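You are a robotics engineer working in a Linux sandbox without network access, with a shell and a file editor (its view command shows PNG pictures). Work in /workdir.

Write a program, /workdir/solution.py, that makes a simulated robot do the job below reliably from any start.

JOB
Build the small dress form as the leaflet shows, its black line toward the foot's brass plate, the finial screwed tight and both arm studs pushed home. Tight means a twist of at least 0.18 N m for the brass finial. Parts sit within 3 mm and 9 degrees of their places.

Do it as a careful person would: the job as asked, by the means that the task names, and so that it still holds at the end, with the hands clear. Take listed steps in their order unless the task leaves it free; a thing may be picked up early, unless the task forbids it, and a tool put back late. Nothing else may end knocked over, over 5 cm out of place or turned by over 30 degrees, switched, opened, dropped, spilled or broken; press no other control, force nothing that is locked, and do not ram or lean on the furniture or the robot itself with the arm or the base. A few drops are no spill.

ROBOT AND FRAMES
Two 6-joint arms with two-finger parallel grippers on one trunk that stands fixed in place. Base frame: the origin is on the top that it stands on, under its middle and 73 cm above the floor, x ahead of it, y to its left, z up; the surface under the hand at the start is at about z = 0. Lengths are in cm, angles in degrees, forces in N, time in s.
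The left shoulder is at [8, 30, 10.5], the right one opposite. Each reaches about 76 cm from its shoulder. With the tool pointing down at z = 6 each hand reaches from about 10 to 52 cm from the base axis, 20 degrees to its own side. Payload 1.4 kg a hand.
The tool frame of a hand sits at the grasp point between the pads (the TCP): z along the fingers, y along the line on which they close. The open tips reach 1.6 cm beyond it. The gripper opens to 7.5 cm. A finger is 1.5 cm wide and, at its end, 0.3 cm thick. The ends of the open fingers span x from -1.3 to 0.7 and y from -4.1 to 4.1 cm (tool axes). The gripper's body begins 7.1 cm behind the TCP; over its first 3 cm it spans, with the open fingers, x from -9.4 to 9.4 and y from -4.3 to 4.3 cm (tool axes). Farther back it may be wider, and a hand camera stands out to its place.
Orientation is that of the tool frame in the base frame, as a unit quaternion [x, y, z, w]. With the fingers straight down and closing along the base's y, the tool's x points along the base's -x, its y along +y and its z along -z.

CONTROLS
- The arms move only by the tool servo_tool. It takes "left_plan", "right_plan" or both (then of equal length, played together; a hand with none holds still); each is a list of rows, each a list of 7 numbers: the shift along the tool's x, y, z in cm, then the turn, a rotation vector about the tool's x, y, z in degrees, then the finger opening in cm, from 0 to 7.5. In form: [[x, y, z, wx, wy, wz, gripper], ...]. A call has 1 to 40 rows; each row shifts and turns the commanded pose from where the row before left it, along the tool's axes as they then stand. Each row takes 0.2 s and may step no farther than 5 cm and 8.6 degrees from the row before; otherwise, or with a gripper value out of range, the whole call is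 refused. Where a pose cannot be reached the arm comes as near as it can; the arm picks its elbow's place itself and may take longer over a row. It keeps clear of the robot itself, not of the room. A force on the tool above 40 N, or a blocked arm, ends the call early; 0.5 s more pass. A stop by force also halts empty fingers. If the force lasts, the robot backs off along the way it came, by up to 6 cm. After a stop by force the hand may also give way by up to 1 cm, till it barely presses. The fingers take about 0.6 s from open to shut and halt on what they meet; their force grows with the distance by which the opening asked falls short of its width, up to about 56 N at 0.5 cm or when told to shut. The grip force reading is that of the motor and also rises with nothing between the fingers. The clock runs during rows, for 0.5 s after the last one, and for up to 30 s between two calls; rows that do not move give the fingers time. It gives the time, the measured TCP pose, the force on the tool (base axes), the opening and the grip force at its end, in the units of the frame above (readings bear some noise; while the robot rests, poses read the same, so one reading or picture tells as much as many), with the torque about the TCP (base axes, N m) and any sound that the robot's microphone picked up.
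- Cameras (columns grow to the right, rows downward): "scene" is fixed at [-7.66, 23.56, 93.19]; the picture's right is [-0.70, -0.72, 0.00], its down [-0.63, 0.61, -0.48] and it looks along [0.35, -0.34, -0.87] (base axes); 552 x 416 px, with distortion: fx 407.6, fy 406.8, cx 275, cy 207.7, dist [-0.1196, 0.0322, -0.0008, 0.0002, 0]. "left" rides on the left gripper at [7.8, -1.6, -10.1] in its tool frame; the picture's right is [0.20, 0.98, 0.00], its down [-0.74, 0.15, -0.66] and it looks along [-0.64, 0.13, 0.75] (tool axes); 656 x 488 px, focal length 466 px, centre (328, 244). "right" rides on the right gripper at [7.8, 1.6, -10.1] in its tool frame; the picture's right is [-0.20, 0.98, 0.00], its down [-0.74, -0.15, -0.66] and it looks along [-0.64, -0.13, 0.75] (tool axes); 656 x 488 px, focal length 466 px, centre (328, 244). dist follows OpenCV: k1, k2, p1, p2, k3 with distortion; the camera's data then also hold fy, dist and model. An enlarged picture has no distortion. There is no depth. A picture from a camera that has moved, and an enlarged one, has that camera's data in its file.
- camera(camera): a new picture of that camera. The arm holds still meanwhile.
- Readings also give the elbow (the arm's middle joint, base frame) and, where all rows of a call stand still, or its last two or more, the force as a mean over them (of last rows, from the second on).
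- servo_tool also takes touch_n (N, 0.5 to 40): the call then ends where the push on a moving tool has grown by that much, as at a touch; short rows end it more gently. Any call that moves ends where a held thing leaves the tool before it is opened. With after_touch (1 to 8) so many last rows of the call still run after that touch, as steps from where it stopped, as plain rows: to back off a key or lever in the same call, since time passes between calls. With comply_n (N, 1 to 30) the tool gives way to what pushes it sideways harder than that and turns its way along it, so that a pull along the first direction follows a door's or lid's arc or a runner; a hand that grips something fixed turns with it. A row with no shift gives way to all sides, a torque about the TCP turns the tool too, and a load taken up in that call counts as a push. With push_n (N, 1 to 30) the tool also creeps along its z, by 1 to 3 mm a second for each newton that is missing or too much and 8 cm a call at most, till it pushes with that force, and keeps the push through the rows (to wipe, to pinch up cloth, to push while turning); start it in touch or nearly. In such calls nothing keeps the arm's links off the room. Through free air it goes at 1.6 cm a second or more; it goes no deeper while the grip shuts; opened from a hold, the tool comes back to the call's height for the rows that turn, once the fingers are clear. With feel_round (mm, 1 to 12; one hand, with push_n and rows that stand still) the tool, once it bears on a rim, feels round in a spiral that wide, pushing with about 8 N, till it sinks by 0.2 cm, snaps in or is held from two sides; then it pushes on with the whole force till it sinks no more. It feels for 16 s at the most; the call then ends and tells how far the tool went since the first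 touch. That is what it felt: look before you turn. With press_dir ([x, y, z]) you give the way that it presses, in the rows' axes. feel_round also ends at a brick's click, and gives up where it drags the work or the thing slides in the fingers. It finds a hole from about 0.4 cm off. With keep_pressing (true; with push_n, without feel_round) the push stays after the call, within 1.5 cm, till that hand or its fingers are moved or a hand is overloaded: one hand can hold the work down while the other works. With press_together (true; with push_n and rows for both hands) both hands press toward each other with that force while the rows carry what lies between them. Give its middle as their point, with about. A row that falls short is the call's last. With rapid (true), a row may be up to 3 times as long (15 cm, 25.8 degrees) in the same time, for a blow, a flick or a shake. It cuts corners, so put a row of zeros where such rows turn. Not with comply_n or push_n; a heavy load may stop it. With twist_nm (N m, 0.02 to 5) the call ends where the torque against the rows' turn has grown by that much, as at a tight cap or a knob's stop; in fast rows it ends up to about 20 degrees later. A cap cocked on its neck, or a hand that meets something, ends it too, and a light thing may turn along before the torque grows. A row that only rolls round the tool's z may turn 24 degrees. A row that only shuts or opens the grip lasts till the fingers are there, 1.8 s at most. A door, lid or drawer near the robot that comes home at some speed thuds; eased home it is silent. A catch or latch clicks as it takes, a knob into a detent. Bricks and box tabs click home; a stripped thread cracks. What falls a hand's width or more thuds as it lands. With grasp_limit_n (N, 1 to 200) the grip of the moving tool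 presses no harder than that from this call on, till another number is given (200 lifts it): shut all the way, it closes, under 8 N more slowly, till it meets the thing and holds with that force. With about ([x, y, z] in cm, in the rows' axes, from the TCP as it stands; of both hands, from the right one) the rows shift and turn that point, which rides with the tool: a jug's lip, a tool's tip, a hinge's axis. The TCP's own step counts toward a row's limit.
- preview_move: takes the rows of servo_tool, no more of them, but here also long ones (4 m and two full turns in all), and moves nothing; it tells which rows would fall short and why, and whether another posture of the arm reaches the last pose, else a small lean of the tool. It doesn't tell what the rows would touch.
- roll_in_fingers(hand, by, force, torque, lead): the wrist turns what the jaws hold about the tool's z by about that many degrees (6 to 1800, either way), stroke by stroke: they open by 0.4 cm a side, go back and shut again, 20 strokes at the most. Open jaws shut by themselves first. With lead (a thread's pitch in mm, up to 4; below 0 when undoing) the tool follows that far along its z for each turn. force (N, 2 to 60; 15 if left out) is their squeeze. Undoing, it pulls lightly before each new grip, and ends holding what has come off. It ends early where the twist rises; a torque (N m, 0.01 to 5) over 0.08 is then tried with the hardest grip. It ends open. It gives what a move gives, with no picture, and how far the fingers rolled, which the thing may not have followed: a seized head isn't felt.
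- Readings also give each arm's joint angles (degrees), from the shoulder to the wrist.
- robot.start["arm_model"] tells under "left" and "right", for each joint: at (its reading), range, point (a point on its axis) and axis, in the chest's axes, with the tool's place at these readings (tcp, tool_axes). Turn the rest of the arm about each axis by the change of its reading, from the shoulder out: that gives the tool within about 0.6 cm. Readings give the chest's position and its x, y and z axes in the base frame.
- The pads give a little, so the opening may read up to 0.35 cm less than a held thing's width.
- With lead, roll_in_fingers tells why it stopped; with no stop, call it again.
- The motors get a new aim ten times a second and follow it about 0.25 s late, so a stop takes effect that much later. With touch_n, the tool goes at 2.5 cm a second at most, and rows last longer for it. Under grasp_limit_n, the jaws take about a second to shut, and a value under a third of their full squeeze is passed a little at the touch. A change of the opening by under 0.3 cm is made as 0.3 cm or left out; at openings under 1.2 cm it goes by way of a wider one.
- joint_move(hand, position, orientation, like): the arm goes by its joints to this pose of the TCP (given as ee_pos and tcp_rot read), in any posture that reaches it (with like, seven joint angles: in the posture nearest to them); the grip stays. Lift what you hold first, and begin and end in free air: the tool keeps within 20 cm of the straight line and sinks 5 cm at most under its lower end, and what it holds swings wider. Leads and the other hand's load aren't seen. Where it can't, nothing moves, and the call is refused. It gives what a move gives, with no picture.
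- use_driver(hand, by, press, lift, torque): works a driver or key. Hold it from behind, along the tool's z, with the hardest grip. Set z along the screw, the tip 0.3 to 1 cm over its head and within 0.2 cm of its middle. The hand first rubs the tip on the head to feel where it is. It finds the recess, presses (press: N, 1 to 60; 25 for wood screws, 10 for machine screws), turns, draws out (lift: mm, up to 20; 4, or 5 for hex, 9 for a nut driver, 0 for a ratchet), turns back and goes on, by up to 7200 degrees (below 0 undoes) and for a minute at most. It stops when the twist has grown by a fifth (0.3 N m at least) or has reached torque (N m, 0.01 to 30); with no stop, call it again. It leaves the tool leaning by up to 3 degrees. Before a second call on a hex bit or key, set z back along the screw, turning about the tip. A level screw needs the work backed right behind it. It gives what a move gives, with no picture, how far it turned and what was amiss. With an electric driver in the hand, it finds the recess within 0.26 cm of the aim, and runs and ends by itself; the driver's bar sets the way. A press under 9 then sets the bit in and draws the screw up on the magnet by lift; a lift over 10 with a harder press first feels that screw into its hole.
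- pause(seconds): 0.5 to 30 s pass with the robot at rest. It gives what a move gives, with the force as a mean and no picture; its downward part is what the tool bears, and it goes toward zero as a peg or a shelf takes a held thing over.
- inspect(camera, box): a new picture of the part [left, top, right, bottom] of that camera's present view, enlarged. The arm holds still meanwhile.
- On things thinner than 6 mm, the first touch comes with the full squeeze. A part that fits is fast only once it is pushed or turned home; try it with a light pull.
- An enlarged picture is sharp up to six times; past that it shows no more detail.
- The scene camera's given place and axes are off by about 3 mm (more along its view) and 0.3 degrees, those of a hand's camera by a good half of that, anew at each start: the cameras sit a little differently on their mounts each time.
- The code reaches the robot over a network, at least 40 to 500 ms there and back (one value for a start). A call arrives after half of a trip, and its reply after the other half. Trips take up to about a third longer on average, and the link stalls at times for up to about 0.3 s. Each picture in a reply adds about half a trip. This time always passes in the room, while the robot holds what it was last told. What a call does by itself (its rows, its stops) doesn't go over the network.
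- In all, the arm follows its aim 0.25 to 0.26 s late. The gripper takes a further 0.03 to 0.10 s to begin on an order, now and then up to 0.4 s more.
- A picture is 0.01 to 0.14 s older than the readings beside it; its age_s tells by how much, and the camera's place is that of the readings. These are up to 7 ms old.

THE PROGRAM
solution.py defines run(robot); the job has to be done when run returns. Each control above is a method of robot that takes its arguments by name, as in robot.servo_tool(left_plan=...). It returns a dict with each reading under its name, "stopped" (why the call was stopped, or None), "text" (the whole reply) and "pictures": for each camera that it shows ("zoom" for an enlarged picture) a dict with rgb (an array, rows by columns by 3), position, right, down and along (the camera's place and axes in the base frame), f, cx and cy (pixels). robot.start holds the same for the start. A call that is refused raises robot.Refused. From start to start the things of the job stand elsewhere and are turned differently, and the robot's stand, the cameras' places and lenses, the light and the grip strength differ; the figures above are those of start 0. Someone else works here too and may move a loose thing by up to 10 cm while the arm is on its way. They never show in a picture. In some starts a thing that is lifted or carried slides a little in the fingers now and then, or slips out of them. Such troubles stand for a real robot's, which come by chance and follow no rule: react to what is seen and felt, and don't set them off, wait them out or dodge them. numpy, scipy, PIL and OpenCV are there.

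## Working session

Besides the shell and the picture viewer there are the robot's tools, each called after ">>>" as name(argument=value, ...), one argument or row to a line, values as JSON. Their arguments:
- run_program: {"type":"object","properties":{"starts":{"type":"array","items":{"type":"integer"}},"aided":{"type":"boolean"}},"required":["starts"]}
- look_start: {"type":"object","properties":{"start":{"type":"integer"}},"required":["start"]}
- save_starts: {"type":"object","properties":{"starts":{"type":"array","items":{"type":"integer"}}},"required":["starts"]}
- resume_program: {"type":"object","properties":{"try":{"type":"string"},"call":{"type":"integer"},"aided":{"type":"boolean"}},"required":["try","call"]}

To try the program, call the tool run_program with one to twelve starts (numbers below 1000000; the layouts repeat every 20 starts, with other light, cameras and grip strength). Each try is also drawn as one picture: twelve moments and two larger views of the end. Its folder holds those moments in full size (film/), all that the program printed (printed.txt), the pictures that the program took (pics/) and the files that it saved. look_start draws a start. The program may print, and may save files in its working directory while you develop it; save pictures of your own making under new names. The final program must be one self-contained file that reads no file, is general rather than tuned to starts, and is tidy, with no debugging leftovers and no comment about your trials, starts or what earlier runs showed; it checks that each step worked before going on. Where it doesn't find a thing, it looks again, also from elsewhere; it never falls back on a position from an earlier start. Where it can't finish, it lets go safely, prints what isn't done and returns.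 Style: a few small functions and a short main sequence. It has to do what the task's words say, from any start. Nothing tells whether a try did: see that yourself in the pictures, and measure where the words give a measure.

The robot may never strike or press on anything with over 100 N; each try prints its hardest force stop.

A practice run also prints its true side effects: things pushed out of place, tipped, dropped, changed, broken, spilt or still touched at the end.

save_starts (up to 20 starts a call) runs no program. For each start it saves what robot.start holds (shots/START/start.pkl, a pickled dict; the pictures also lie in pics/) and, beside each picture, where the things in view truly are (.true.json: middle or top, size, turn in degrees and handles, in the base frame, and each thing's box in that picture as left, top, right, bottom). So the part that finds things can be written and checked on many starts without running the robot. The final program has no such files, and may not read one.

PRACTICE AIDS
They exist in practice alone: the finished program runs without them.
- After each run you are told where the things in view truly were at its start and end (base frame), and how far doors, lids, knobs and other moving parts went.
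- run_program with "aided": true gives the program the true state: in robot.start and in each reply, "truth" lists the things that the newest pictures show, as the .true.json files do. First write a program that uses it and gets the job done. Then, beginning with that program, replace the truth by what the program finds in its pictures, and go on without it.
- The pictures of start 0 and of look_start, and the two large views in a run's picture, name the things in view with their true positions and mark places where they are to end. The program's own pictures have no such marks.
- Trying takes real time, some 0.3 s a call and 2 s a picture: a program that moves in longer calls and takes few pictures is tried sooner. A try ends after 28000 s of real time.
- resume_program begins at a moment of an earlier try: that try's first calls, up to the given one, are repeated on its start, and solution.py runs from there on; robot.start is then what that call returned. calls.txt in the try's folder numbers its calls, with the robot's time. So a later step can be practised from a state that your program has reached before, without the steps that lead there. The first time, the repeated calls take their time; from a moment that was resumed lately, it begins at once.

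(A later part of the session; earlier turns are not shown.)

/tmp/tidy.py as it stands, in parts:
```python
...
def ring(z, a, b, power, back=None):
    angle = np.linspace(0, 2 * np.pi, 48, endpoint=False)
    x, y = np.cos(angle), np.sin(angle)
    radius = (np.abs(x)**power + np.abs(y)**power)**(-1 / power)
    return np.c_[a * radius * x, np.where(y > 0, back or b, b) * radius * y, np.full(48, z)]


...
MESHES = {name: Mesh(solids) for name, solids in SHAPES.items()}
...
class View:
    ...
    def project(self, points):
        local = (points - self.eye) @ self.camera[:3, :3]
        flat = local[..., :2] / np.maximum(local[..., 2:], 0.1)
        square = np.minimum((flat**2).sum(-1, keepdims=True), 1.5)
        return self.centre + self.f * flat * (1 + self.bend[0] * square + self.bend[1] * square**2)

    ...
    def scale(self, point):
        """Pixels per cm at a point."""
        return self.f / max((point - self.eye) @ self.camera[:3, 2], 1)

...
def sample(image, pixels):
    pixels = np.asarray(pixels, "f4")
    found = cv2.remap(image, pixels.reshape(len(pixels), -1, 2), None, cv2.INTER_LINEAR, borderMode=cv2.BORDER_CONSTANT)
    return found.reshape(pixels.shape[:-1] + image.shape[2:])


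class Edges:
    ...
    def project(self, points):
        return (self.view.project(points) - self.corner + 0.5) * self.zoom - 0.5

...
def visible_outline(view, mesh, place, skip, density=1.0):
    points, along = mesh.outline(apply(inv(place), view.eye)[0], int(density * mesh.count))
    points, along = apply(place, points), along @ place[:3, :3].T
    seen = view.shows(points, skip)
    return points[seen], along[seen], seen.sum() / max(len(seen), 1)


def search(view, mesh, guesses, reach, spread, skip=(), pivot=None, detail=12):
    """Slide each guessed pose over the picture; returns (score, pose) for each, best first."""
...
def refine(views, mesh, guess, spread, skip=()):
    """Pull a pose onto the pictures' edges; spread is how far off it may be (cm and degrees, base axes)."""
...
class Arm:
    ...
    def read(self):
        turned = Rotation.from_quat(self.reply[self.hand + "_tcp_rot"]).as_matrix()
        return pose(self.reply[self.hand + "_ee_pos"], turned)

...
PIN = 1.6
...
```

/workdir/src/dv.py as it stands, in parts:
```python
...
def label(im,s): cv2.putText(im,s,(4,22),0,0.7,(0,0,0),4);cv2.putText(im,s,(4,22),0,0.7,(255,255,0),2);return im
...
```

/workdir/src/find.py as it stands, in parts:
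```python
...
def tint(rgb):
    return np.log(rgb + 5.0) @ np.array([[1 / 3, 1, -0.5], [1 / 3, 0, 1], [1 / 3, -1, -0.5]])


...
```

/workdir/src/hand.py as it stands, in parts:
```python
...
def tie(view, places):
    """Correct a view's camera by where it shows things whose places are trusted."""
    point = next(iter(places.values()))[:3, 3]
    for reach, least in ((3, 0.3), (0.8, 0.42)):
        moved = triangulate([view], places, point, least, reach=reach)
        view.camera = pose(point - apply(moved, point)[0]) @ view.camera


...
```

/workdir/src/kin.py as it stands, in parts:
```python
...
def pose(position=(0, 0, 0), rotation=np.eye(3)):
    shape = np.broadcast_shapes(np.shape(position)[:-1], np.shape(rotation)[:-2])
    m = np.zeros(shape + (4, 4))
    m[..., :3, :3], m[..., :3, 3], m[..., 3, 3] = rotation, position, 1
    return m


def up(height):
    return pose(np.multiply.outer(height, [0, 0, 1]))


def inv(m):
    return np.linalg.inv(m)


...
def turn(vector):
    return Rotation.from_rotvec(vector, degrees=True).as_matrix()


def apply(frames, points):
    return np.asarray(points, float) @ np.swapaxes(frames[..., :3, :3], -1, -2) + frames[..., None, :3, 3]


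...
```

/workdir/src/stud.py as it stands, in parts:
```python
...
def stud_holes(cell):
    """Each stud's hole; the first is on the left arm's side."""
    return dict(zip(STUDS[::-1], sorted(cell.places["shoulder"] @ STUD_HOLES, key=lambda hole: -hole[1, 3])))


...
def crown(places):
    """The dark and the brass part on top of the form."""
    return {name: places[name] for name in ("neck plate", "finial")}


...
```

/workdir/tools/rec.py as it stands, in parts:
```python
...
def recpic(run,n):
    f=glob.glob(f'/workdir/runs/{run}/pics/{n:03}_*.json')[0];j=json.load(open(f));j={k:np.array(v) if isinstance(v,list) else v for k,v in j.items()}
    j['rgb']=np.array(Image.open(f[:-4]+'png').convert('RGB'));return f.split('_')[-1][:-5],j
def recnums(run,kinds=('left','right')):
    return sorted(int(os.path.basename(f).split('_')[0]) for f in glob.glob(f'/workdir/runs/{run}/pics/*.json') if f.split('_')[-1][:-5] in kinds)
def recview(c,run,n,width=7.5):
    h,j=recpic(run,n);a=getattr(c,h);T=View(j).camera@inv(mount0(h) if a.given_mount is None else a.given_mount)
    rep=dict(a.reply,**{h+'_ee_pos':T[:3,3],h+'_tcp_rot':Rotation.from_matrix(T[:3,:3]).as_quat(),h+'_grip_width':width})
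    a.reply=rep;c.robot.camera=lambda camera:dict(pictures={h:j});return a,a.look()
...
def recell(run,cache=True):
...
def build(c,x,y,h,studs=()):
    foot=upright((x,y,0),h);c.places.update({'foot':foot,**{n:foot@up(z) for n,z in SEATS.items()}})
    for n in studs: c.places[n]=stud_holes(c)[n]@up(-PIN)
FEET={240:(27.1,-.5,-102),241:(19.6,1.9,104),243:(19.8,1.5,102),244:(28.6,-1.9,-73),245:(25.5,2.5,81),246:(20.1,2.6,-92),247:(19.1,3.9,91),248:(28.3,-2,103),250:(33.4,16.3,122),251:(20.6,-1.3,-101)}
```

```bash
cd /workdir && cat src/arm.py; cat tools/b.sh; cat src/x29.py src/x28.py
```

```text
# ---------------------------------------------------------------- free space

# Upright blocks that bound each thing: middle x, y, half length, half width, corner radius, bottom, top.
BLOCKS = {
    "foot": [(0, 0, 6.8, 6.8, 6.8, 0, 1.4), (0, 0, 1.7, 1.5, 0, 0, 3.4)],
    "column": [(0, 0, 0.7, 0.5, 0, 0, 25.3), (0, 0, 1.4, 1.4, 1.4, 2, 2.4)],
    "holder": [(0, 0, 5, 6, 0, 0, 0.8), (0, 3, 1.7, 1.5, 0, 0, 2.9), (0, -3.8, 2, 1, 0, 0, 5)],
    "stem": [(0, 0, 1.65, 1.65, 1.65, 0, 3.8)],
    "hem plate": [(0, 0, 4.4, 2.9, 2.7, 0, 0.8)],
    "hip": [(0, 0.2, 4.35, 2.9, 2.7, 0, 3.6)],
    "waist": [(0, 0, 4, 2.65, 2.5, 0, 3.2)],
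    "rib": [(0, -0.2, 3.6, 2.5, 2.4, 0, 2)],
    "bust": [(0, -0.4, 4, 2.85, 2.5, 0, 2.6)],
    "shoulder": [(0, 0, 4, 2.55, 2.3, 0, 2.4), (0, 0, 2.5, 1.7, 1.6, 0, 3.4)],
    "neck": [(0, 0, 1.45, 1.45, 1.45, 0, 1.7)],
    "neck plate": [(0, 0, 1.7, 1.7, 1.7, 0, 0.8)],
    "finial": [(0, 0, 1.35, 1.35, 1.35, 0, 2.7)],
    "stud 1": [(0, 0, 1.05, 1.05, 1.05, 1.6, 2.85), (0, 0, 0.35, 0.35, 0.35, 0, 1.6)],
    "stud 2": [(0, 0, 1.05, 1.05, 1.05, 1.6, 2.85), (0, 0, 0.35, 0.35, 0.35, 0, 1.6)],
}
ROBOT_BLOCKS = [(0, 0, 5.5, 5.5, 5.5, 0, 14), (-8, 0, 10, 3.5, 3.5, 0, 90),
                (6.4, 30, 6, 6, 6, 0, 14.2), (6.4, -30, 6, 6, 6, 0, 14.2),
                (5, 30, 4.7, 11, 2, 0, 6.2), (5, -30, 4.7, 11, 2, 0, 6.2)]
# Balls that fill a finger (y from its pad outward) and the gripper's body: x, y, z, radius.
FINGER_BALLS = np.array([
    (-0.1, 0.1, 1.0, 0.6), (-0.1, 0.1, 0, 0.7), (-1.2, 0.1, 0, 0.6), (-0.2, 0.2, -1.4, 0.8), (-2.1, 0.2, -1.4, 0.7),
    (-0.4, 0.6, -3, 1.0), (-3.0, 0.6, -3, 1.0), (-0.7, 1.2, -5.3, 1.4), (-3, 1.2, -5.3, 1.4), (-5.5, 1.2, -5.3, 1.4),
    (-8.2, 1.2, -6.6, 1.5), (-0.7, 1.2, -8, 1.5), (-4.4, 1.2, -8, 1.5), (-8.2, 1.2, -8.5, 1.5)])
BODY_BALLS = np.array([(x, y, -8.8, 1.8) for x in (-1, -4.4, -7.8) for y in (-2.8, 0, 2.8)] + [(-4.4, 0, -12.5, 3.4)])
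TRAVEL_ROOM = 2.0
RANDOM = np.random.default_rng(0)


def hand_balls(hand, opening):
    side = 1 if hand == "right" else -1
    finger = FINGER_BALLS + [0, opening / 2, 0, 0]
    stalk = np.linspace((-1, 0.4 * side, -12.6, 0.8), (7, 1.6 * side, -11.4, 0.8), 5)
    return np.vstack([finger, finger * [1, -1, 1, 1], BODY_BALLS, stalk, [(8.7, 1.8 * side, -11.1, 1.8)]])


def thing_balls(name):
    balls = []
    for x, y, a, b, corner, low, high in BLOCKS[name]:
        radius = min(b, (high - low) / 2)
        for z in np.linspace(low + radius, high - radius, int((high - low) / 2) + 1):
            middles = ring(z, a - radius, b - radius, 2 if corner else SQUARE)[::48 if a - radius < 0.3 else 3]
            balls += [(*middle, radius) for middle in middles + [x, y, 0]]
    return np.array(balls)


def link_balls(hand, q):
    """Middles of the balls that fill an arm's links; the first four are the upper arm's."""
    shoulder, elbow, wrist, root, _ = chain(hand, q)
    plane = rot(2, q[..., 0])
    knee = elbow + plane @ rot(1, q[..., 1:3].sum(-1)) @ [-6.0, 0, 3]
    motor = root + plane @ rot(1, q[..., 1:4].sum(-1)) @ [-5.5, 0, 0]
    upper = [shoulder + (elbow - shoulder) * t for t in (0.2, 0.45, 0.7, 1)]
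    fore = [knee + (wrist - knee) * t for t in (0, 0.25, 0.5, 0.75, 1)]
    return np.stack(upper + fore + [root, motor], -2), np.array([4, 4, 4.5, 5.5, 6, 6, 6, 6, 6, 5, 5])


def block_distance(points, block):
    x, y, a, b, corner, low, high = block
    dx, dy = np.abs(points[..., 0] - x) - a + corner, np.abs(points[..., 1] - y) - b + corner
    flat = np.hypot(np.maximum(dx, 0), np.maximum(dy, 0)) + np.minimum(np.maximum(dx, dy), 0) - corner
    dz = np.maximum(points[..., 2] - high, low - points[..., 2])
    return np.hypot(np.maximum(flat, 0), np.maximum(dz, 0)) + np.minimum(np.maximum(flat, dz), 0)


def leaflet_distance(points):
    """Distance from the leaning leaflet, from the wall behind it and from the far side of the aisle along the table."""
    x, y, z = np.moveaxis(points, -1, 0)
    board = np.maximum(block_distance(points, (0, 0, 21, 9.7, 0, 0, 26.5)), 0.495 * z - 0.869 * (y + 9.7))
    return np.min([board, 11 - 0.04 * np.abs(x) - y, y + 87], 0)


def free_space(places, points, skip=()):
    """Distance of points from the robot's fixed parts and from the things at their places."""
    room = np.min([block_distance(points, block) for block in ROBOT_BLOCKS], 0)
    for name, place in places.items():
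        if name not in skip:
            local = (points - place[:3, 3]) @ place[:3, :3]
            near = [leaflet_distance(local)] if name == "leaflet" else [block_distance(local, b) for b in BLOCKS[name]]
            room = np.minimum(room, np.min(near, 0))
    return room


# ---------------------------------------------------------------- arms

class Trouble(Exception):
    """A step did not work out."""


class OutOfReach(Trouble):
    """A move was not begun because the arm could not follow it."""


def tool_pose(position, heading, tilt, lean=0.0):
    """The tool with its fingers swung up from straight down by tilt, toward heading."""
    return pose(position, rot(2, heading) @ rot(0, lean) @ rot(1, 180 - np.asarray(tilt)))


class Arm:
    """One arm, moved in true tool poses. Its joints are springs, so a force is asked for as a bend of them."""

    GAINS = np.array([80.0, 80, 80, 10, 10, 10])
    FRICTION = np.array([0.7, 1.1, 1.5, 1.5, 1.4, 0.9])

    def __init__(self, robot, hand, places):
        self.robot, self.hand, self.places = robot, hand, places
        self.other = None
        self.reply = robot.start
        self.opening = self.width
        self.errors, self.doubt, self.leeway = np.zeros(9), 2.5, 0.0
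        self.hazards, self.barred = [], []
        self.given_mount = self.mount = None
        self.held, self.hold, self.load, self.weight = None, None, {}, 0.0
        self.bias, self.force = np.zeros(6), np.zeros(6)
        self.command = self.read
        self.posture = self.q

    @property
    def read(self):
        turned = Rotation.from_quat(self.reply[self.hand + "_tcp_rot"]).as_matrix()
        return pose(self.reply[self.hand + "_ee_pos"], turned)

    @property
    def q(self):
        return inverse(self.hand, self.read)[0]

    @property
    def tool(self):
        return self.tool_at(self.q)

    @property
    def aim(self):
        return self.tool_at(self.posture)

    @property
    def width(self):
        return self.reply[self.hand + "_grip_width"]

    def joints(self, tools):
        q, reach = inverse(self.hand, pose(-self.errors[6:]) @ tools)
        q = q - self.errors[:6]
        return q, np.minimum(reach, np.minimum(q - Q_LOW, Q_HIGH - q).min(-1))

    def tool_at(self, q, errors=None):
        """The true tool pose for joint readings; errors are the joints' zero errors and a shift of the base."""
        errors = self.errors if errors is None else errors
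        return pose(errors[6:]) @ forward(self.hand, q + errors[:6])

    def hides(self, eye, points, q=None):
        middles, radii = self.balls(self.q if q is None else q)
        return near_sight_lines(eye, points, middles, radii + 0.7).any(0)

    def screen(self):
        """A test for the sight lines that the hand and its load block as they stand now."""
        hand = Mesh([*finger_solids(self.width - 0.15), box(-4.3, 0, 5.2, 4.5, -15, -7)])
        load, local = {self.held: self.hold} if self.held else {}, inv(self.tool)

        def blocked(eye, points, skip):
            eye, points = apply(local, eye)[0], apply(local, points)
            return hand.hides(eye, points) | behind_things(load, eye, points, skip)

        return blocked

    def look(self):
        """A view through the hand's camera, with the joint readings that it was taken at."""
        view = View(self.robot.camera(camera=self.hand)["pictures"][self.hand])
        if self.mount is None:
            self.given_mount = self.mount = inv(self.read) @ view.camera
        view.q = inverse(self.hand, view.camera @ inv(self.given_mount))[0]
        view.camera = self.tool_at(view.q) @ self.mount
        screens = self.screen(), self.other.screen(), partial(behind_things, self.places)
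        view.blocked = lambda *sight: np.any([screen(*sight) for screen in screens], 0)
        return view

    def balls(self, q, opening=None):
        """Middles and radii of balls that fill the links, the hand and its load."""
        balls = hand_balls(self.hand, self.width if opening is None else opening)
        for name, at in self.load.items() if self.held else ():
            load = thing_balls(name)
            balls = np.vstack([balls, np.c_[apply(self.hold @ at, load[:, :3]), load[:, 3]]])
        links, radii = link_balls(self.hand, q)
        middles = np.concatenate([links + self.errors[6:], apply(self.tool_at(q), balls[:, :3])], -2)
        return middles, np.r_[radii, balls[:, 3]]

    def room(self, q, opening=None, skip=(), low=False, alone=False):
        """Least gap to anything for each posture; low lets the fingertips and the load reach the table."""
        points, radii = self.balls(q, opening)
        room = (free_space(self.places, points[:, 2:], skip) - radii[2:]).min(1) + self.leeway
        height = points[..., 2] - radii
        for x, y, top in self.hazards:
            room = np.minimum(room, (block_distance(points[:, 3:], (x, y, 3, 3, 0, 0, top)) - radii[3:]).min(1))
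        for posture in self.barred:
            room = np.minimum(room, np.abs(q - posture).max(1) / 4 - 1)
        if low:
            height = height + 3.0 * (apply(inv(self.tool_at(q)), points)[..., 2] > -4.5)
        own = np.linalg.norm(points[:, 11:, None] - points[:, None, :4], axis=-1) - radii[11:, None] - radii[:4]
        room = np.minimum(np.minimum(room, height.min(1)) - self.doubt, own.min((1, 2)) - 0.4)
        return room if alone else np.minimum(room, self.apart(q, self.other.q, opening) - 1.0)

    def apart(self, q, other_q, opening=None):
        """Gap to the other arm for each posture."""
        (points, radii), (others, sizes) = self.balls(q, opening), self.other.balls(other_q)
        return ((cdist(points.reshape(-1, 3), others) - sizes).min(1).reshape(points.shape[:2]) - radii).min(1)

    def fits(self, tools, room=0.5, spare=5.0, **how):
        """Which of the tool poses are in reach and clear of everything."""
        q, reach = self.joints(tools)
        good = reach > spare
        if good.any():
            good[good] = self.room(q[good], **how) > room
        return good

    def anchor(self):
        """Make the robot's commanded pose known again by sending it to where the arm stands."""
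        self.posture = np.clip(self.q, Q_LOW + 1, Q_HIGH - 1)
        self.command = forward(self.hand, self.posture)
        quaternion = Rotation.from_matrix(self.command[:3, :3]).as_quat()
        try:
            self.reply = self.robot.joint_move(hand=self.hand, position=self.command[:3, 3].tolist(),
                                               orientation=quaternion.tolist())
        except self.robot.Refused:
            self.command = self.read
        self.bias, self.force = np.zeros(6), np.zeros(6)

    def rows(self, commands):
        rows, last = [], self.command
        for command in commands:
            shift, angle = gap(last, command)
            count = int(max(shift / 4.9, angle / 8.4)) + 1
            for step in between(last, command, np.arange(1, count + 1) / count):
                row = inv(last) @ step
                rows.append(([*row[:3, 3].tolist(), *rotvec(row).tolist(), float(self.opening)], step))
                last = step
        return rows

    def play(self, commands, **options):
        rows = self.rows(commands)
        for first in range(0, len(rows), 40):
            plan, ends = zip(*rows[first:first + 40])
            plan = {self.hand + "_plan": list(plan)}
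            preview = self.robot.preview_move(**plan)["text"]
            if "short" in preview:
                dev_log("PREVIEW", preview[:130], quiet=True)  #dev
                if "body" in preview:
                    row = int(re.search(r"row (\d+)", preview)[1])
                    self.barred.append(inverse(self.hand, ends[row - 1])[0])
                self.anchor()
                raise OutOfReach(f"the {self.hand} arm cannot go that way")
            self.reply = self.other.reply = self.robot.servo_tool(**plan, **options)
            self.command = pose(ends[-1][:3, 3], turn(rotvec(ends[-1])))
            dev_reply(self)  #dev
            stopped, short = self.reply["stopped"], "short" in self.reply["text"]
            if stopped or short:
                self.anchor()
            if stopped or short and len(rows) > 1:
                raise Trouble(f"{self.hand} arm: {stopped or 'a move fell short'}")

    def bent(self, q, force):
        """The command that holds the arm at q while the tool bears its load and gives this force."""
        torque = jacobian(self.hand, q).T @ (force + [0, 0, self.weight, 0, 0, 0])
        return forward(self.hand, np.clip(q + self.bias + np.degrees(torque / self.GAINS), Q_LOW + 1, Q_HIGH - 1))

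    def course(self, legs):
        commands = []
        for tool, force, count in legs:
            force = np.r_[force, np.zeros(6)][:6]
            shift, angle = gap(self.aim, tool)
            shares = np.linspace(0, 1, max(count, int(shift / 2.5) + 1, int(angle / 6) + 1) + 1)[1:]
            q, reach = self.joints(between(self.aim, tool, shares))
            if reach.min() < -3:
                raise OutOfReach(f"the {self.hand} arm cannot reach along that line")
            commands += [self.bent(a, self.force + (force - self.force) * s) for a, s in zip(q, shares)]
            self.posture, self.force = q[-1], force
        return commands

    def go(self, *legs):
        """Move along straight legs, each a tool pose, the force to give there and the least number of rows."""
        self.play(self.course(legs))

    def settle(self, before, tool, within=0.12, tries=4):
        """Come in to a pose until the readings agree. Each joint comes from one side, so that its friction repeats."""
        self.go((before, 0, 3))
        q = self.joints(tool)[0]
        away = self.posture - q + np.sign(self.posture - q) * self.FRICTION
        self.posture, last = q, np.inf
        for attempt in range(tries):
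            if attempt:
                self.trim()
            self.play([self.bent(q + share * away, self.force) for share in (0.7, 1, 1, 0.7, 0.45, 0.25, 0.1, 0)])
            shift, angle = gap(tool, self.tool)
            dev_log("   settle", shift, angle, quiet=True)  #dev
            if shift < within and angle < 7 * within:
                return
            if shift > max(0.85, 0.7 * last):
                self.bias = np.zeros(6)
                self.go((before, 0, 3))
                raise Trouble(f"something holds the {self.hand} hand off")
            last = shift

    def trim(self):
        """Add to later commands what the joints have lagged behind this one."""
        self.bias = np.clip(self.bias + self.posture - self.q, -5, 5)

    def jaws(self, opening, force=200.0):
        if 0 < opening == self.opening:
            return
        self.opening = min(opening, 7.5)
        self.play([self.command], grasp_limit_n=force)

    def passable(self, a, b, ends, upright):
        q = np.linspace(a, b, int(np.abs(a - b).max() / 2.5) + 2)
        if self.held and (self.tool_at(q) @ self.hold @ np.r_[upright[0], 0])[:, 2].min() < upright[1]:
            return False
        need = np.min([room - 0.2 + 0.06 * np.abs(q - end).max(1) for end, room in ends], 0)
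        need = np.minimum(need, TRAVEL_ROOM)
        return all((self.room(q[k::4]) > need[k::4]).all() for k in (1, 3, 2, 0) if k < len(q))

    def route(self, goal, direct):
        """Postures that lead clear of everything from here to the goal, by two random trees."""
        start = self.posture
        ends = list(zip((start, goal), self.room(np.array([start, goal]))))
        if ends[1][1] < -1.1 - self.doubt:
            dev_log("goal blocked", self.hand, ends[1][1], goal)  #dev
            raise OutOfReach(f"something is in the {self.hand} arm's way")
        upright = None
        if self.held:
            up = (self.aim @ self.hold)[2, :3]
            last = (self.tool_at(goal) @ self.hold)[2, :3] @ up
            upright = up, min(last - 0.02, 0.98 if self.held in ("foot", "holder") else 0.8)
        if direct and self.passable(start, goal, ends, upright):
            return [start, goal]
        trees = [[start]], [[goal]]
        for attempt in range(60):
            q = start + (goal - start) * RANDOM.uniform(-0.2, 1.2, (30, 1)).clip(0, 1)
            jolt = RANDOM.normal(size=(30, 6)) * [15, 20, 20, 10, 5, 8] * min(0.6 + attempt / 12, 2.5)
            jolt[:, 3] -= jolt[:, 1] + jolt[:, 2]
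            q = np.clip(q + jolt, Q_LOW + [4, 4, 36, 4, 12, 4], Q_HIGH - [4, 4, 4, 4, 12, 4])
            q = q[(self.room(q) > TRAVEL_ROOM) & (np.abs(self.joints(self.tool_at(q))[0] - q).max(1) < 1)]
            for node in q[:8]:
                paths = []
                for tree in trees:
                    near = [tree[0]] + sorted(tree[1:], key=lambda path: np.linalg.norm(path[-1] - node))[:2]
                    path = next((p for p in near if self.passable(p[-1], node, ends, upright)), None)
                    if path:
                        tree.append(path + [node])
                        paths.append(path)
                if len(paths) == 2:
                    return paths[0] + [node] + paths[1][::-1]
        raise OutOfReach(f"no free way for the {self.hand} arm")

    def travel(self, tool, tries=3):
        """Go to a tool pose round whatever is in the way."""
        goal, reach = self.joints(tool)
        if reach < -1:
            raise OutOfReach(f"the {self.hand} arm does not reach there")
        way = self.route(goal, tries == 3)
        self.bias, self.force = np.zeros(6), np.zeros(6)
        commands = []
        for a, b in zip(way, way[1:]):
            poses = forward(self.hand, np.linspace(a, b, 11))
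            shift, angle = gap(poses[:-1], poses[1:])
            count = int(10 * max(shift.max() / 4.2, angle.max() / 7.5) * (1.4 if self.held else 1)) + 3
            pace = np.minimum(np.minimum(np.arange(1, count + 1), np.arange(count, 0, -1)), 3)
            commands += [self.bent(a + (b - a) * s, self.force) for s in np.cumsum(pace) / pace.sum()]
        self.posture = way[-1]
        try:
            self.play(commands + commands[-1:])
        except OutOfReach:
            dev_log("way", np.array(way), quiet=True)  #dev
            if tries == 1:
                raise
            self.travel(tool, tries - 1)
#!/bin/bash
# usage: b.sh xN [checkpoint.pkl ...]
cd /workdir; f=""; for m in kin shapes see arm world find calib survey hand plan job stud main; do [ -f src/$m.py ] && f="$f src/$m.py"; done
cat $f src/dv.py src/$1.py > solution.py; shift
if [ -n "$1" ]; then echo "STATE='$(for c in "$@"; do base64 -w0 $c; echo -n ' '; done)'" >> solution.py
for c in "$@"; do python3 -c "import pickle;print('$c call',pickle.load(open('$c','rb'))['calls'])"; done; fi
python3 -c "import ast;ast.parse(open('solution.py').read())"
MAXT=14
def drop_it(cell):
    R=np.random.default_rng(int(abs(cell.places['hip'][0,3])*1000))
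    if R.random()<0.45: return
    persist(cell,fetch,'column');arm=[a for a in cell.arms if a.held][0];mouth=cell.places['foot']@up(3.38);rest(arm.other)
    for _ in range(200):
        h=R.uniform(-120,120);d=rot(2,h)[:,0];T=nudge(mouth@up(1.2),mouth[:3,3],np.r_[d*R.choice([0.9,3.2]),np.cross([0,0,1],d)*10])@inv(arm.hold)
        if T[:3,2]@d>0.3 and arm.fits(T[None],room=0.2)[0]: break
    else: return
    arm.travel(up(2)@T);arm.go((T,0,4));arm.jaws(4.5);arm.go((backed(T,6),0,4),(backed(T,6),0,8));arm.jaws(0)
    dev_log('DROPPED',h,truly(cell,'column'));checkpoint(cell,'dropped')
_sc=set_column;ONCE=[]
def set_column2(cell):
    if not ONCE: ONCE.append(1);drop_it(cell)
    _sc(cell)
STEPS['set the column']=(set_column2,)
MAXT=7
def run(robot):
    cell=start(robot);cell.done=[]
    persist(cell,survey);checkpoint(cell,'01');persist(cell,place_foot);checkpoint(cell,'02')
    persist(cell,fetch,'column');arm=[a for a in cell.arms if a.held][0];mouth=cell.places['foot']@up(3.38)
    R=np.random.default_rng(int(abs(robot.start['left_ee_pos'][0])*1000));rest(arm.other)
    for _ in range(50):
        h=R.uniform(-110,110);d=rot(2,h)[:,0];T=nudge(mouth@up(1.2),mouth[:3,3],np.r_[d*R.choice([0.9,3.2]),np.cross([0,0,1],d)*10])@inv(arm.hold)
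        if arm.fits(T[None],room=0.2)[0] and T[:3,2]@d>-0.3: break
    arm.travel(up(2)@T);arm.go((T,0,4));arm.jaws(4.5);arm.go((backed(T,6),0,4));arm.jaws(0)
    dev_log('DROPPED',h,truly(cell,'column'));checkpoint(cell,'dropped')
    try:
        persist(cell,set_column);checkpoint(cell,'03');dev_log('SET',truly(cell,'column','foot'))
    except Trouble as e: dev_log('FAILED',e)
    withdraw(cell)
```

```bash
cd /workdir && cat > /tmp/t1.py <<'E'
exec(open('/workdir/tools/rec.py').read())
os.chdir('/tmp')
def dev_log(*a,**k): pass
def dev_fit(*a,**k): pass
PICS={246:[1871,2011,2144,2279,2586],240:[2049,2318],241:[1951,2174],243:[2335,2569],244:[2069,2370],245:[2062,2364],247:[2142,2279,2501],248:[1899,2183],250:[2280,2575,2712],251:[2019,2396]}
ims=[];D=[]
for s,N in PICS.items():
    run=f'066_start{s}';c=recell(run);build(c,*FEET[s])
    for n in N:
        a,v=recview(c,run,n);tie(v,crown(c.places))
        p=c.places['shoulder'][:3,3]+[0,0,1.5];u=v.project(p[None])[0];z=22/v.scale(p)
        upv=v.project(np.array([p+[0,0,1]]))[0]-u;ang=np.degrees(np.arctan2(upv[0],-upv[1]))
        M=cv2.getRotationMatrix2D(tuple(u),ang,z);M[:,2]+=np.array([150,85])-u
        ims.append(label(cv2.warpAffine(v.rgb,M,(300,170),flags=cv2.INTER_CUBIC),f'{s} {n} {v.scale(p):.0f}'))
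while len(ims)%5: ims.append(0*ims[0])
Image.fromarray(np.vstack([np.hstack(ims[i:i+5]) for i in range(0,len(ims),5)])).save('/workdir/v/a.png')
E
timeout 300 python3 -u /tmp/t1.py
```

```text
(no output)
```

View /workdir/v/a.png

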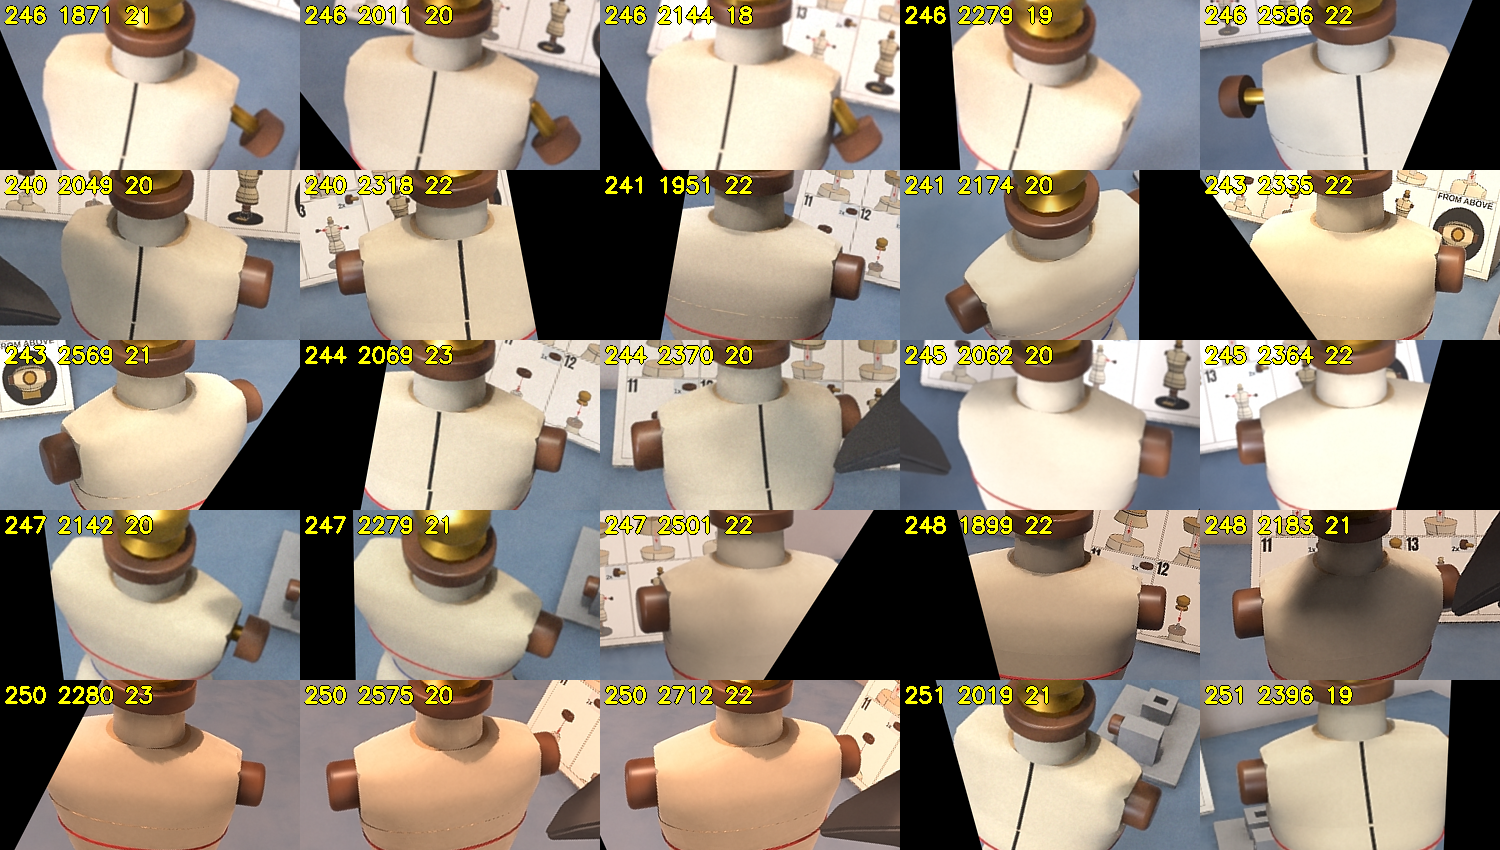

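```bash
cd /workdir && cat > /tmp/t2.py <<'E'
exec(open('/workdir/tools/rec.py').read())
os.chdir('/tmp')
def dev_log(*a,**k): pass
def dev_fit(*a,**k): pass
PICS={246:[1871,2586],240:[2049,2318],241:[1951,2174],243:[2335,2569],244:[2069,2370],245:[2062,2364],247:[2142,2501],248:[1899,2183],250:[2280,2575],251:[2019,2396]}
ims=[];D=[]
for s,N in PICS.items():
    run=f'066_start{s}';c=recell(run);build(c,*FEET[s]);A=recnums(run)
    for k,n in enumerate(N):
        i=A.index(n);prev=A[i-7:i];print(s,n,[(m,recpic(run,m)[0][0]) for m in prev])
        holes=list(stud_holes(c).values())
        for m in (A[i-3],A[i-1]):
            a,v=recview(c,run,m,3.6);hole=holes[a.hand=='right']
            p=(hole@up(.5))[:3,3];u=v.project(p[None])[0];z=30/v.scale(p)
            upv=v.project(np.array([p+[0,0,1]]))[0]-u;ang=np.degrees(np.arctan2(upv[0],-upv[1]))
            M=cv2.getRotationMatrix2D(tuple(u),ang,z);M[:,2]+=np.array([95,95])-u
            im=v.rgb.copy()
            for q in v.project(apply(hole,[(0,0,t) for t in (0,1,2,3)])): cv2.circle(im,tuple(q.round().astype(int)),2,(0,255,0),-1)
            ims.append(label(cv2.warpAffine(im,M,(190,190),flags=cv2.INTER_CUBIC),f'{s} {m}{a.hand[0]}'))
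while len(ims)%8: ims.append(0*ims[0])
Image.fromarray(np.vstack([np.hstack(ims[i:i+8]) for i in range(0,len(ims),8)])).save('/workdir/v/a.png')
E
timeout 300 python3 -u /tmp/t2.py; grep -n "PITCHES" -A4 src/find.py | head -12; grep -n "def stud_grasp" -A32 src/plan.py
```

```text
246 1871 [(1704, 'l'), (1705, 'r'), (1743, 'l'), (1750, 'l'), (1753, 'l'), (1766, 'r'), (1769, 'r')]
246 2586 [(2444, 'l'), (2452, 'r'), (2455, 'r'), (2464, 'l'), (2467, 'l'), (2480, 'r'), (2483, 'r')]
240 2049 [(1903, 'l'), (1904, 'r'), (1919, 'l'), (1926, 'l'), (1929, 'l'), (1942, 'r'), (1945, 'r')]
240 2318 [(2164, 'r'), (2165, 'l'), (2182, 'l'), (2189, 'l'), (2192, 'l'), (2209, 'r'), (2212, 'r')]
241 1951 [(1804, 'l'), (1805, 'r'), (1821, 'l'), (1828, 'l'), (1831, 'l'), (1844, 'r'), (1847, 'r')]
241 2174 [(2027, 'r'), (2028, 'l'), (2046, 'l'), (2053, 'l'), (2056, 'l'), (2069, 'r'), (2072, 'r')]
243 2335 [(2193, 'l'), (2194, 'r'), (2209, 'l'), (2216, 'l'), (2219, 'l'), (2232, 'r'), (2235, 'r')]
243 2569 [(2415, 'r'), (2416, 'l'), (2434, 'l'), (2441, 'l'), (2444, 'l'), (2461, 'r'), (2464, 'r')]
244 2069 [(1919, 'l'), (1920, 'r'), (1937, 'r'), (1946, 'l'), (1949, 'l'), (1966, 'r'), (1969, 'r')]
244 2370 [(2220, 'r'), (2221, 'l'), (2237, 'r'), (2246, 'l'), (2249, 'l'), (2266, 'r'), (2269, 'r')]
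245 2062 [(1913, 'l'), (1914, 'r'), (1932, 'r'), (1941, 'l'), (1944, 'l'), (1959, 'r'), (1962, 'r')]
245 2364 [(2216, 'r'), (2217, 'l'), (2233, 'r'), (2242, 'l'), (2245, 'l'), (2260, 'r'), (2263, 'r')]
247 2142 [(1996, 'l'), (1997, 'r'), (2012, 'l'), (2019, 'l'), (2022, 'l'), (2035, 'r'), (2038, 'r')]
247 2501 [(2355, 'r'), (2356, 'l'), (2374, 'l'), (2381, 'l'), (2384, 'l'), (2397, 'r'), (2400, 'r')]
248 1899 [(1754, 'l'), (1755, 'r'), (1771, 'l'), (1778, 'l'), (1781, 'l'), (1796, 'r'), (1799, 'r')]
248 2183 [(2033, 'r'), (2034, 'l'), (2051, 'l'), (2058, 'l'), (2061, 'l'), (2077, 'r'), (2080, 'r')]
250 2280 [(2073, 'r'), (2076, 'r'), (2151, 'l'), (2158, 'l'), (2161, 'l'), (2174, 'r'), (2177, 'r')]
250 2575 [(2421, 'r'), (2422, 'l'), (2441, 'l'), (2448, 'l'), (2451, 'l'), (2468, 'r'), (2471, 'r')]
251 2019 [(1877, 'l'), (1878, 'r'), (1894, 'l'), (1901, 'l'), (1904, 'l'), (1917, 'r'), (1920, 'r')]
251 2396 [(2246, 'r'), (2247, 'l'), (2262, 'r'), (2271, 'l'), (2274, 'l'), (2287, 'r'), (2290, 'r')]
13:PITCHES = {**dict.fromkeys(BLOCKS, (0,)), **dict.fromkeys(LINED, (0, 180)), **dict.fromkeys(STUDS, (66, 90, 180)),
14-           "column": (0, 92), "stem": (0, 90, 180), "neck": (0, 93, 180), "neck plate": (0, 90), "finial": (0, 88, 143, 180)}
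15-
16-
17-def tint(rgb):
--
53:    pitch = min(PITCHES[name], key=lambda pitch: abs(pitch - pitch_of(place)))
54-    heading = heading_of(place[:, 2:]) if pitch % 180 else heading_of(place) + pitch
55-    rest = resting(name, middle_of(name, place), heading, pitch)
56-    return rest @ spun(90 * round(heading_of(inv(rest) @ place) / 90)) if name == "column" else rest
57-
--
19:def stud_grasp(heading, tilt):
20-    """A grasp of a lying stud's head with the fingers kept behind its underside."""
21-    tool = tool_pose([0, 0, 0], heading, tilt)
22-    outline = apply(tool, np.vstack([np.linspace((0.63, 0, 1.5), (0.74, 0, -1.35)),
23-                                     np.linspace((-0.45, 0, 1.5), (-2.72, 0, -1.35))]))
24-    height = -apply(tool, [0.1, 0, 1.5])[0, 2] - 0.1 - 0.6 * np.cos(np.radians(tilt))
25-    ahead = outline[outline[:, 2] + height < 1.3, 0].max()
26-    return LYING @ pose([-ahead - 0.3, 0, height]) @ tool
27-
28-
29-def stud_grips(arm, heading, tilt, cost):
30-    """A grasp of a stud, rolled more or less about its axis."""
31-    return [Grip(arm, spun(roll) @ stud_grasp(heading, tilt), 4.5, cost + abs(roll) / 100)
32-            for roll in range(-45, 46, 15)]
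33-
34-
35-def headings_of(name):
36-    return range(0, 360, 30 if name in ROUND else 180 if name in SLICES else 90)
37-
38-
39-def symmetries(name):
40-    step = 360 if name in (*LINED, *STUDS) else 15 if name in ROUND else 180
41-    return spun(np.arange(0, 360, step))
42-
43-
44-def opening_for(name):
45-    return 6.0 if name == "foot" else min(2 * BLOCKS[name][0][3] + 2.5, 7.5)
46-
47-
48-def table_grips(cell, name):
49-    place = cell.places[name]
50-    if toppled(name, place) and name == "column":
51-        level = place[:3, :3].T @ rot(2, heading_of(place[:, 2:]))
```

View /workdir/v/a.png

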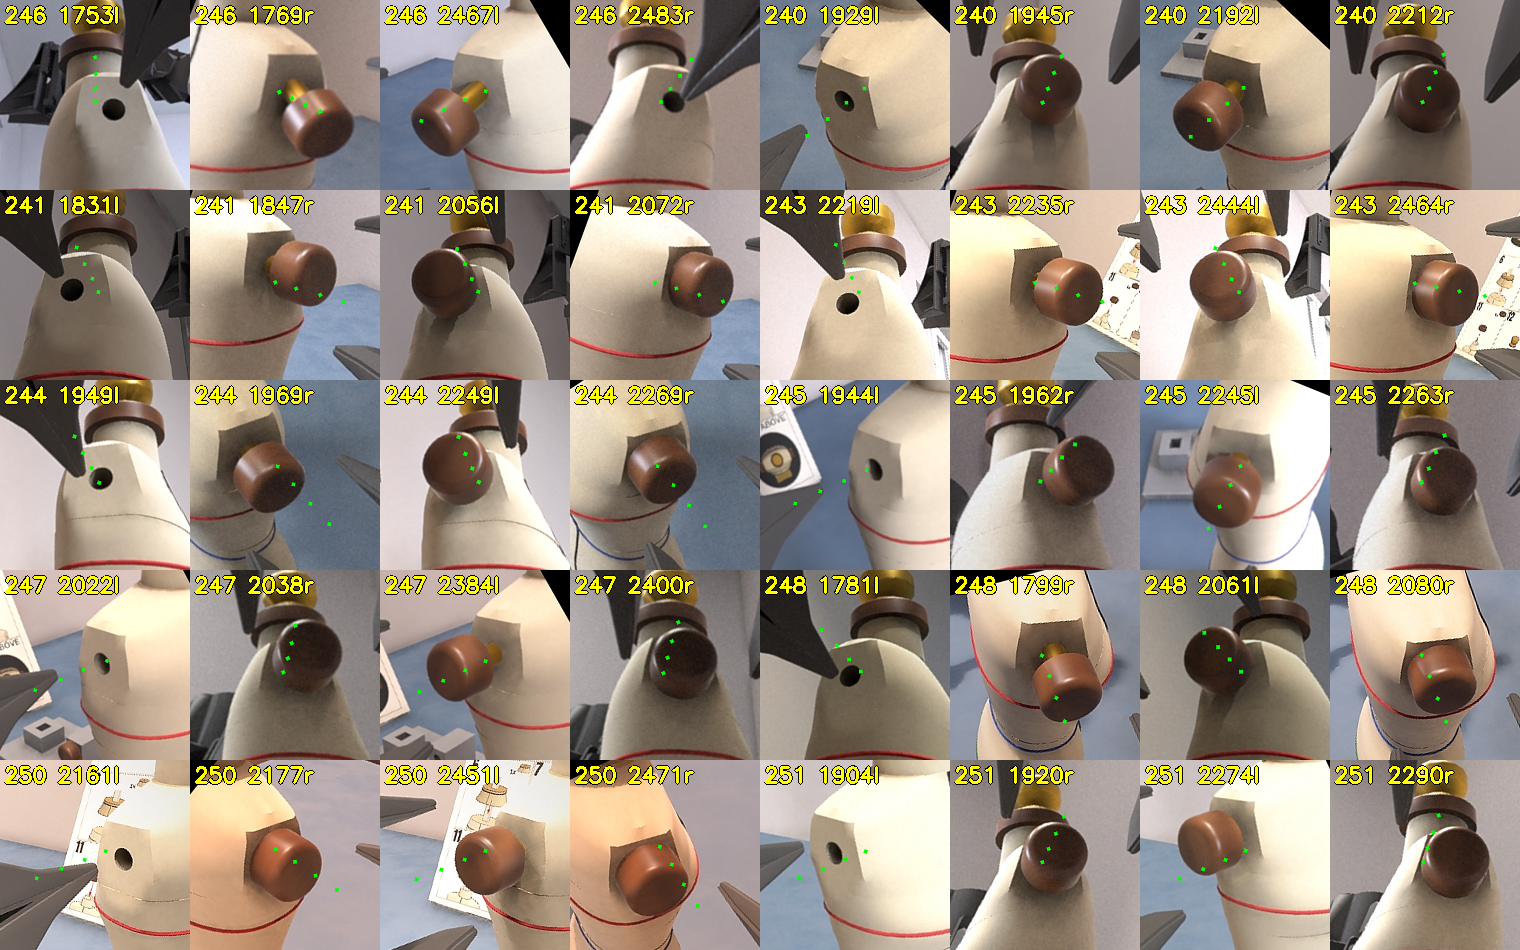

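```bash
cd /workdir && grep -n "def table_tint" -A8 src/find.py; cat > /tmp/t3.py <<'E'
exec(open('/workdir/tools/rec.py').read())
os.chdir('/tmp')
def dev_log(*a,**k): pass
def dev_fit(*a,**k): pass
PICS={246:[1871,2011,2144,2279,2586],240:[2049,2318],241:[1951,2174],243:[2335,2569],244:[2069,2370],245:[2062,2364],247:[2142,2279,2501],248:[1899,2183],250:[2280,2575,2712],251:[2019,2396]}
SITS=np.array([up(-d) for d in (1.6,1.25,.9,.55)]+[pose(rotation=turn([a,d,0]))@up(-.3) for d in range(0,61,12) for a in(-24,0,24)])
def browner(view,stud,shoulder):
    head,cream=apply(stud,ring(2.2,.6,.6,2)),apply(shoulder,ring(1.5,3,.1,2))
    t=[np.median(tint(sample(view.rgb,view.project(p))),0) for p in(head,cream)]
    return t[0]-t[1]
ims=[];import time
for s,N in PICS.items():
    run=f'066_start{s}';c=recell(run);build(c,*FEET[s])
    for n in N:
        a,v=recview(c,run,n);tie(v,crown(c.places))
        name='stud 2' if n==N[-1] or (s,n)==(250,2575) else 'stud 1';hole=stud_holes(c)[name];t=time.time()
        spread=(*(0.1+0.2*np.abs(hole[:3,2])),4,4,4)
        S=search(v,MESHES[name],hole@SITS,0.35,spread,(name,))
        F=[refine([v],MESHES[name],p,spread,(name,)) for sc,p in S[:6]]
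        f=max(F,key=lambda f:f.score);rel=inv(hole)@f.pose
        print(s,n,'%.2f'%f.score,[round(x.score,2) for x in F],'head',apply(rel,[0,0,1.6])[0],'axis',np.degrees(np.arcsin(rel[:2,2])),browner(v,f.pose,c.places['shoulder']),browner(v,hole@up(-PIN),c.places['shoulder']),'%.1f'%(time.time()-t))
        p=hole[:3,3];u=v.project(p[None])[0];z=30/v.scale(p)
        upv=v.project(np.array([p+[0,0,1]]))[0]-u;ang=np.degrees(np.arctan2(upv[0],-upv[1]))
        M=cv2.getRotationMatrix2D(tuple(u),ang,z);M[:,2]+=np.array([110,70])-u
        im=cv2.warpAffine(v.rgb,M,(220,180),flags=cv2.INTER_CUBIC)
        for q in v.project(visible_outline(v,MESHES[name],f.pose,(name,),.3)[0])@M[:,:2].T+M[:,2]: cv2.circle(im,tuple((q*16).round().astype(int)),12,(0,255,0),-1,cv2.LINE_AA,4)
        ims.append(label(im,f'{s} {n} {f.score:.2f}'))
while len(ims)%7: ims.append(0*ims[0])
Image.fromarray(np.vstack([np.hstack(ims[i:i+7]) for i in range(0,len(ims),7)])).save('/workdir/v/a.png')
E
timeout 300 python3 -u /tmp/t3.py
```

```text
21:def table_tint(view):
22-    tints = tint(view.rgb[::8, ::8].reshape(-1, 3))
23-    tints = tints[tints[:, 0] > 4]
24-    return np.median(tints[tints[:, 1] <= np.percentile(tints[:, 1], 4) + 0.13], 0)
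25-
26-
27-def upright(position, heading):
28-    return pose(np.asarray(position) * [1, 1, 0], rot(2, heading))
29-
246 1871 0.75 [np.float64(0.54), np.float64(0.75), np.float64(0.73), np.float64(0.55), np.float64(0.49), np.float64(0.44)] head [0.69 0.21 1.  ] axis [28.87 -0.83] [-0.98  0.45 -0.1 ] [-0.63 -0.06 -0.05] 0.3
246 2011 0.77 [np.float64(0.77), np.float64(0.57), np.float64(0.74), np.float64(0.75), np.float64(0.56), np.float64(0.42)] head [0.97 0.05 0.84] axis [47.02 -3.86] [-1.04  0.48 -0.08] [-0.77  0.51  0.09] 0.4
246 2144 0.64 [np.float64(0.64), np.float64(0.56), np.float64(0.54), np.float64(0.62), np.float64(0.4), np.float64(0.45)] head [0.89 0.11 0.93] axis [51.22 -2.8 ] [-0.95  0.53 -0.11] [-0.8   0.78  0.18] 0.4
246 2279 0.19 [np.float64(0.19), np.float64(0.15), np.float64(0.19), np.float64(0.1), np.float64(0.08), np.float64(0.08)] head [ 0.07 -0.15 -0.07] axis [-0.07  0.94] [-0.42 -0.41 -0.07] [-0.4  -0.41 -0.07] 0.4
246 2586 0.77 [np.float64(0.77), np.float64(0.57), np.float64(0.62), np.float64(0.33), np.float64(0.33), np.float64(0.76)] head [ 0.31 -0.51  0.73] axis [ 11.27 -18.97] [-1.08  0.52 -0.08] [-1.67  0.58  0.04] 0.4
240 2049 0.83 [np.float64(0.83), np.float64(0.83), np.float64(0.42), np.float64(0.42), np.float64(0.24), np.float64(0.25)] head [ 0.01 -0.    0.04] axis [-1.1  -1.16] [-0.56  0.34 -0.08] [-0.56  0.33 -0.07] 0.4
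240 2318 0.86 [np.float64(0.86), np.float64(0.86), np.float64(0.39), np.float64(0.39), np.float64(0.39), np.float64(0.23)] head [ 0.   -0.08 -0.03] axis [-0.35 -1.66] [-0.59  0.24 -0.09] [-0.57  0.23 -0.09] 0.4
241 1951 0.76 [np.float64(0.76), np.float64(0.76), np.float64(0.3), np.float64(0.3), np.float64(0.26), np.float64(0.25)] head [ 0.09 -0.16 -0.06] axis [ 2.6  -5.26] [-0.77  0.41 -0.08] [-0.78  0.39 -0.08] 0.4
241 2174 0.78 [np.float64(0.78), np.float64(0.78), np.float64(0.27), np.float64(0.24), np.float64(0.25), np.float64(0.35)] head [ 0.02  0.13 -0.06] axis [-0.24 -0.39] [-0.95  0.34 -0.09] [-0.95  0.38 -0.09] 0.4
243 2335 0.78 [np.float64(0.78), np.float64(0.78), np.float64(0.33), np.float64(0.34), np.float64(0.34), np.float64(0.29)] head [ 0.02  0.03 -0.01] axis [-0.38  0.74] [-0.73  0.42 -0.11] [-0.72  0.42 -0.11] 0.3
243 2569 0.86 [np.float64(0.85), np.float64(0.86), np.float64(0.26), np.float64(0.86), np.float64(0.2), np.float64(0.26)] head [ 0.01  0.1  -0.05] axis [-1.13  2.5 ] [-1.24  0.31 -0.1 ] [-1.22  0.34 -0.1 ] 0.3
244 2069 0.82 [np.float64(0.82), np.float64(0.82), np.float64(0.28), np.float64(0.25), np.float64(0.26), np.float64(0.25)] head [0.02 0.02 0.05] axis [-0.31 -0.57] [-0.8   0.45 -0.07] [-0.79  0.46 -0.08] 0.4
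244 2370 0.81 [np.float64(0.81), np.float64(0.81), np.float64(0.38), np.float64(0.3), np.float64(0.33), np.float64(0.21)] head [-0.01 -0.06 -0.02] axis [-0.73 -0.59] [-0.64  0.44 -0.07] [-0.68  0.42 -0.08] 0.4
245 2062 0.79 [np.float64(0.79), np.float64(0.78), np.float64(0.23), np.float64(0.21), np.float64(0.27), np.float64(0.25)] head [-0.04  0.15  0.05] axis [-0.1   3.95] [-0.71  0.35 -0.09] [-0.7   0.38 -0.09] 0.4
245 2364 0.84 [np.float64(0.84), np.float64(0.84), np.float64(0.38), np.float64(0.37), np.float64(0.38), np.float64(0.27)] head [ 0.08  0.05 -0.03] axis [-0.96  0.15] [-0.8   0.29 -0.1 ] [-0.8   0.3  -0.11] 0.4
247 2142 0.77 [np.float64(0.77), np.float64(0.77), np.float64(0.77), np.float64(0.34), np.float64(0.27), np.float64(0.31)] head [ 0.1  -0.16  0.42] axis [3.73 1.36] [-0.86  0.42 -0.08] [-0.9   0.34 -0.09] 0.3
247 2279 0.80 [np.float64(0.8), np.float64(0.8), np.float64(0.31), np.float64(0.32), np.float64(0.33), np.float64(0.42)] head [ 0.07 -0.04  0.04] axis [-0.05  0.17] [-0.8   0.42 -0.08] [-0.79  0.39 -0.08] 0.3
247 2501 0.85 [np.float64(0.84), np.float64(0.85), np.float64(0.33), np.float64(0.28), np.float64(0.27), np.float64(0.31)] head [-0.07 -0.05 -0.04] axis [-0.28 -0.58] [-0.95  0.35 -0.09] [-1.02  0.33 -0.09] 0.3
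248 1899 0.88 [np.float64(0.88), np.float64(0.88), np.float64(0.4), np.float64(0.4), np.float64(0.4), np.float64(0.31)] head [0.01 0.05 0.02] axis [-0.5  -1.09] [-0.79  0.38 -0.08] [-0.8   0.35 -0.08] 0.3
248 2183 0.90 [np.float64(0.9), np.float64(0.9), np.float64(0.38), np.float64(0.38), np.float64(0.37), np.float64(0.15)] head [-0.05 -0.05 -0.05] axis [-0.99  0.5 ] [-0.05  0.44 -0.07] [-0.17  0.39 -0.08] 0.4
250 2280 0.84 [np.float64(0.84), np.float64(0.84), np.float64(0.35), np.float64(0.35), np.float64(0.35), np.float64(0.22)] head [0.   0.17 0.01] axis [-0.24  3.02] [-0.81  0.31 -0.09] [-0.84  0.27 -0.09] 0.3
250 2575 0.82 [np.float64(0.82), np.float64(0.82), np.float64(0.38), np.float64(0.39), np.float64(0.18), np.float64(0.26)] head [-0.06 -0.01  0.11] axis [-1.51  1.64] [-0.71  0.21 -0.1 ] [-0.74  0.24 -0.09] 0.3
250 2712 0.83 [np.float64(0.82), np.float64(0.83), np.float64(0.37), np.float64(0.37), np.float64(0.21), np.float64(0.24)] head [-0.07  0.04  0.12] axis [-1.43  2.12] [-0.7   0.23 -0.1 ] [-0.73  0.24 -0.1 ] 0.3
251 2019 0.76 [np.float64(0.76), np.float64(0.73), np.float64(0.27), np.float64(0.42), np.float64(0.27), np.float64(0.31)] head [ 0.02 -0.07 -0.05] axis [0.57 0.37] [-0.76  0.22 -0.09] [-0.74  0.22 -0.08] 0.3
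251 2396 0.87 [np.float64(0.87), np.float64(0.87), np.float64(0.47), np.float64(0.47), np.float64(0.28), np.float64(0.47)] head [-0.03  0.04 -0.1 ] axis [ 0.67 -2.69] [-0.71  0.14 -0.11] [-0.7   0.12 -0.11] 0.4
```

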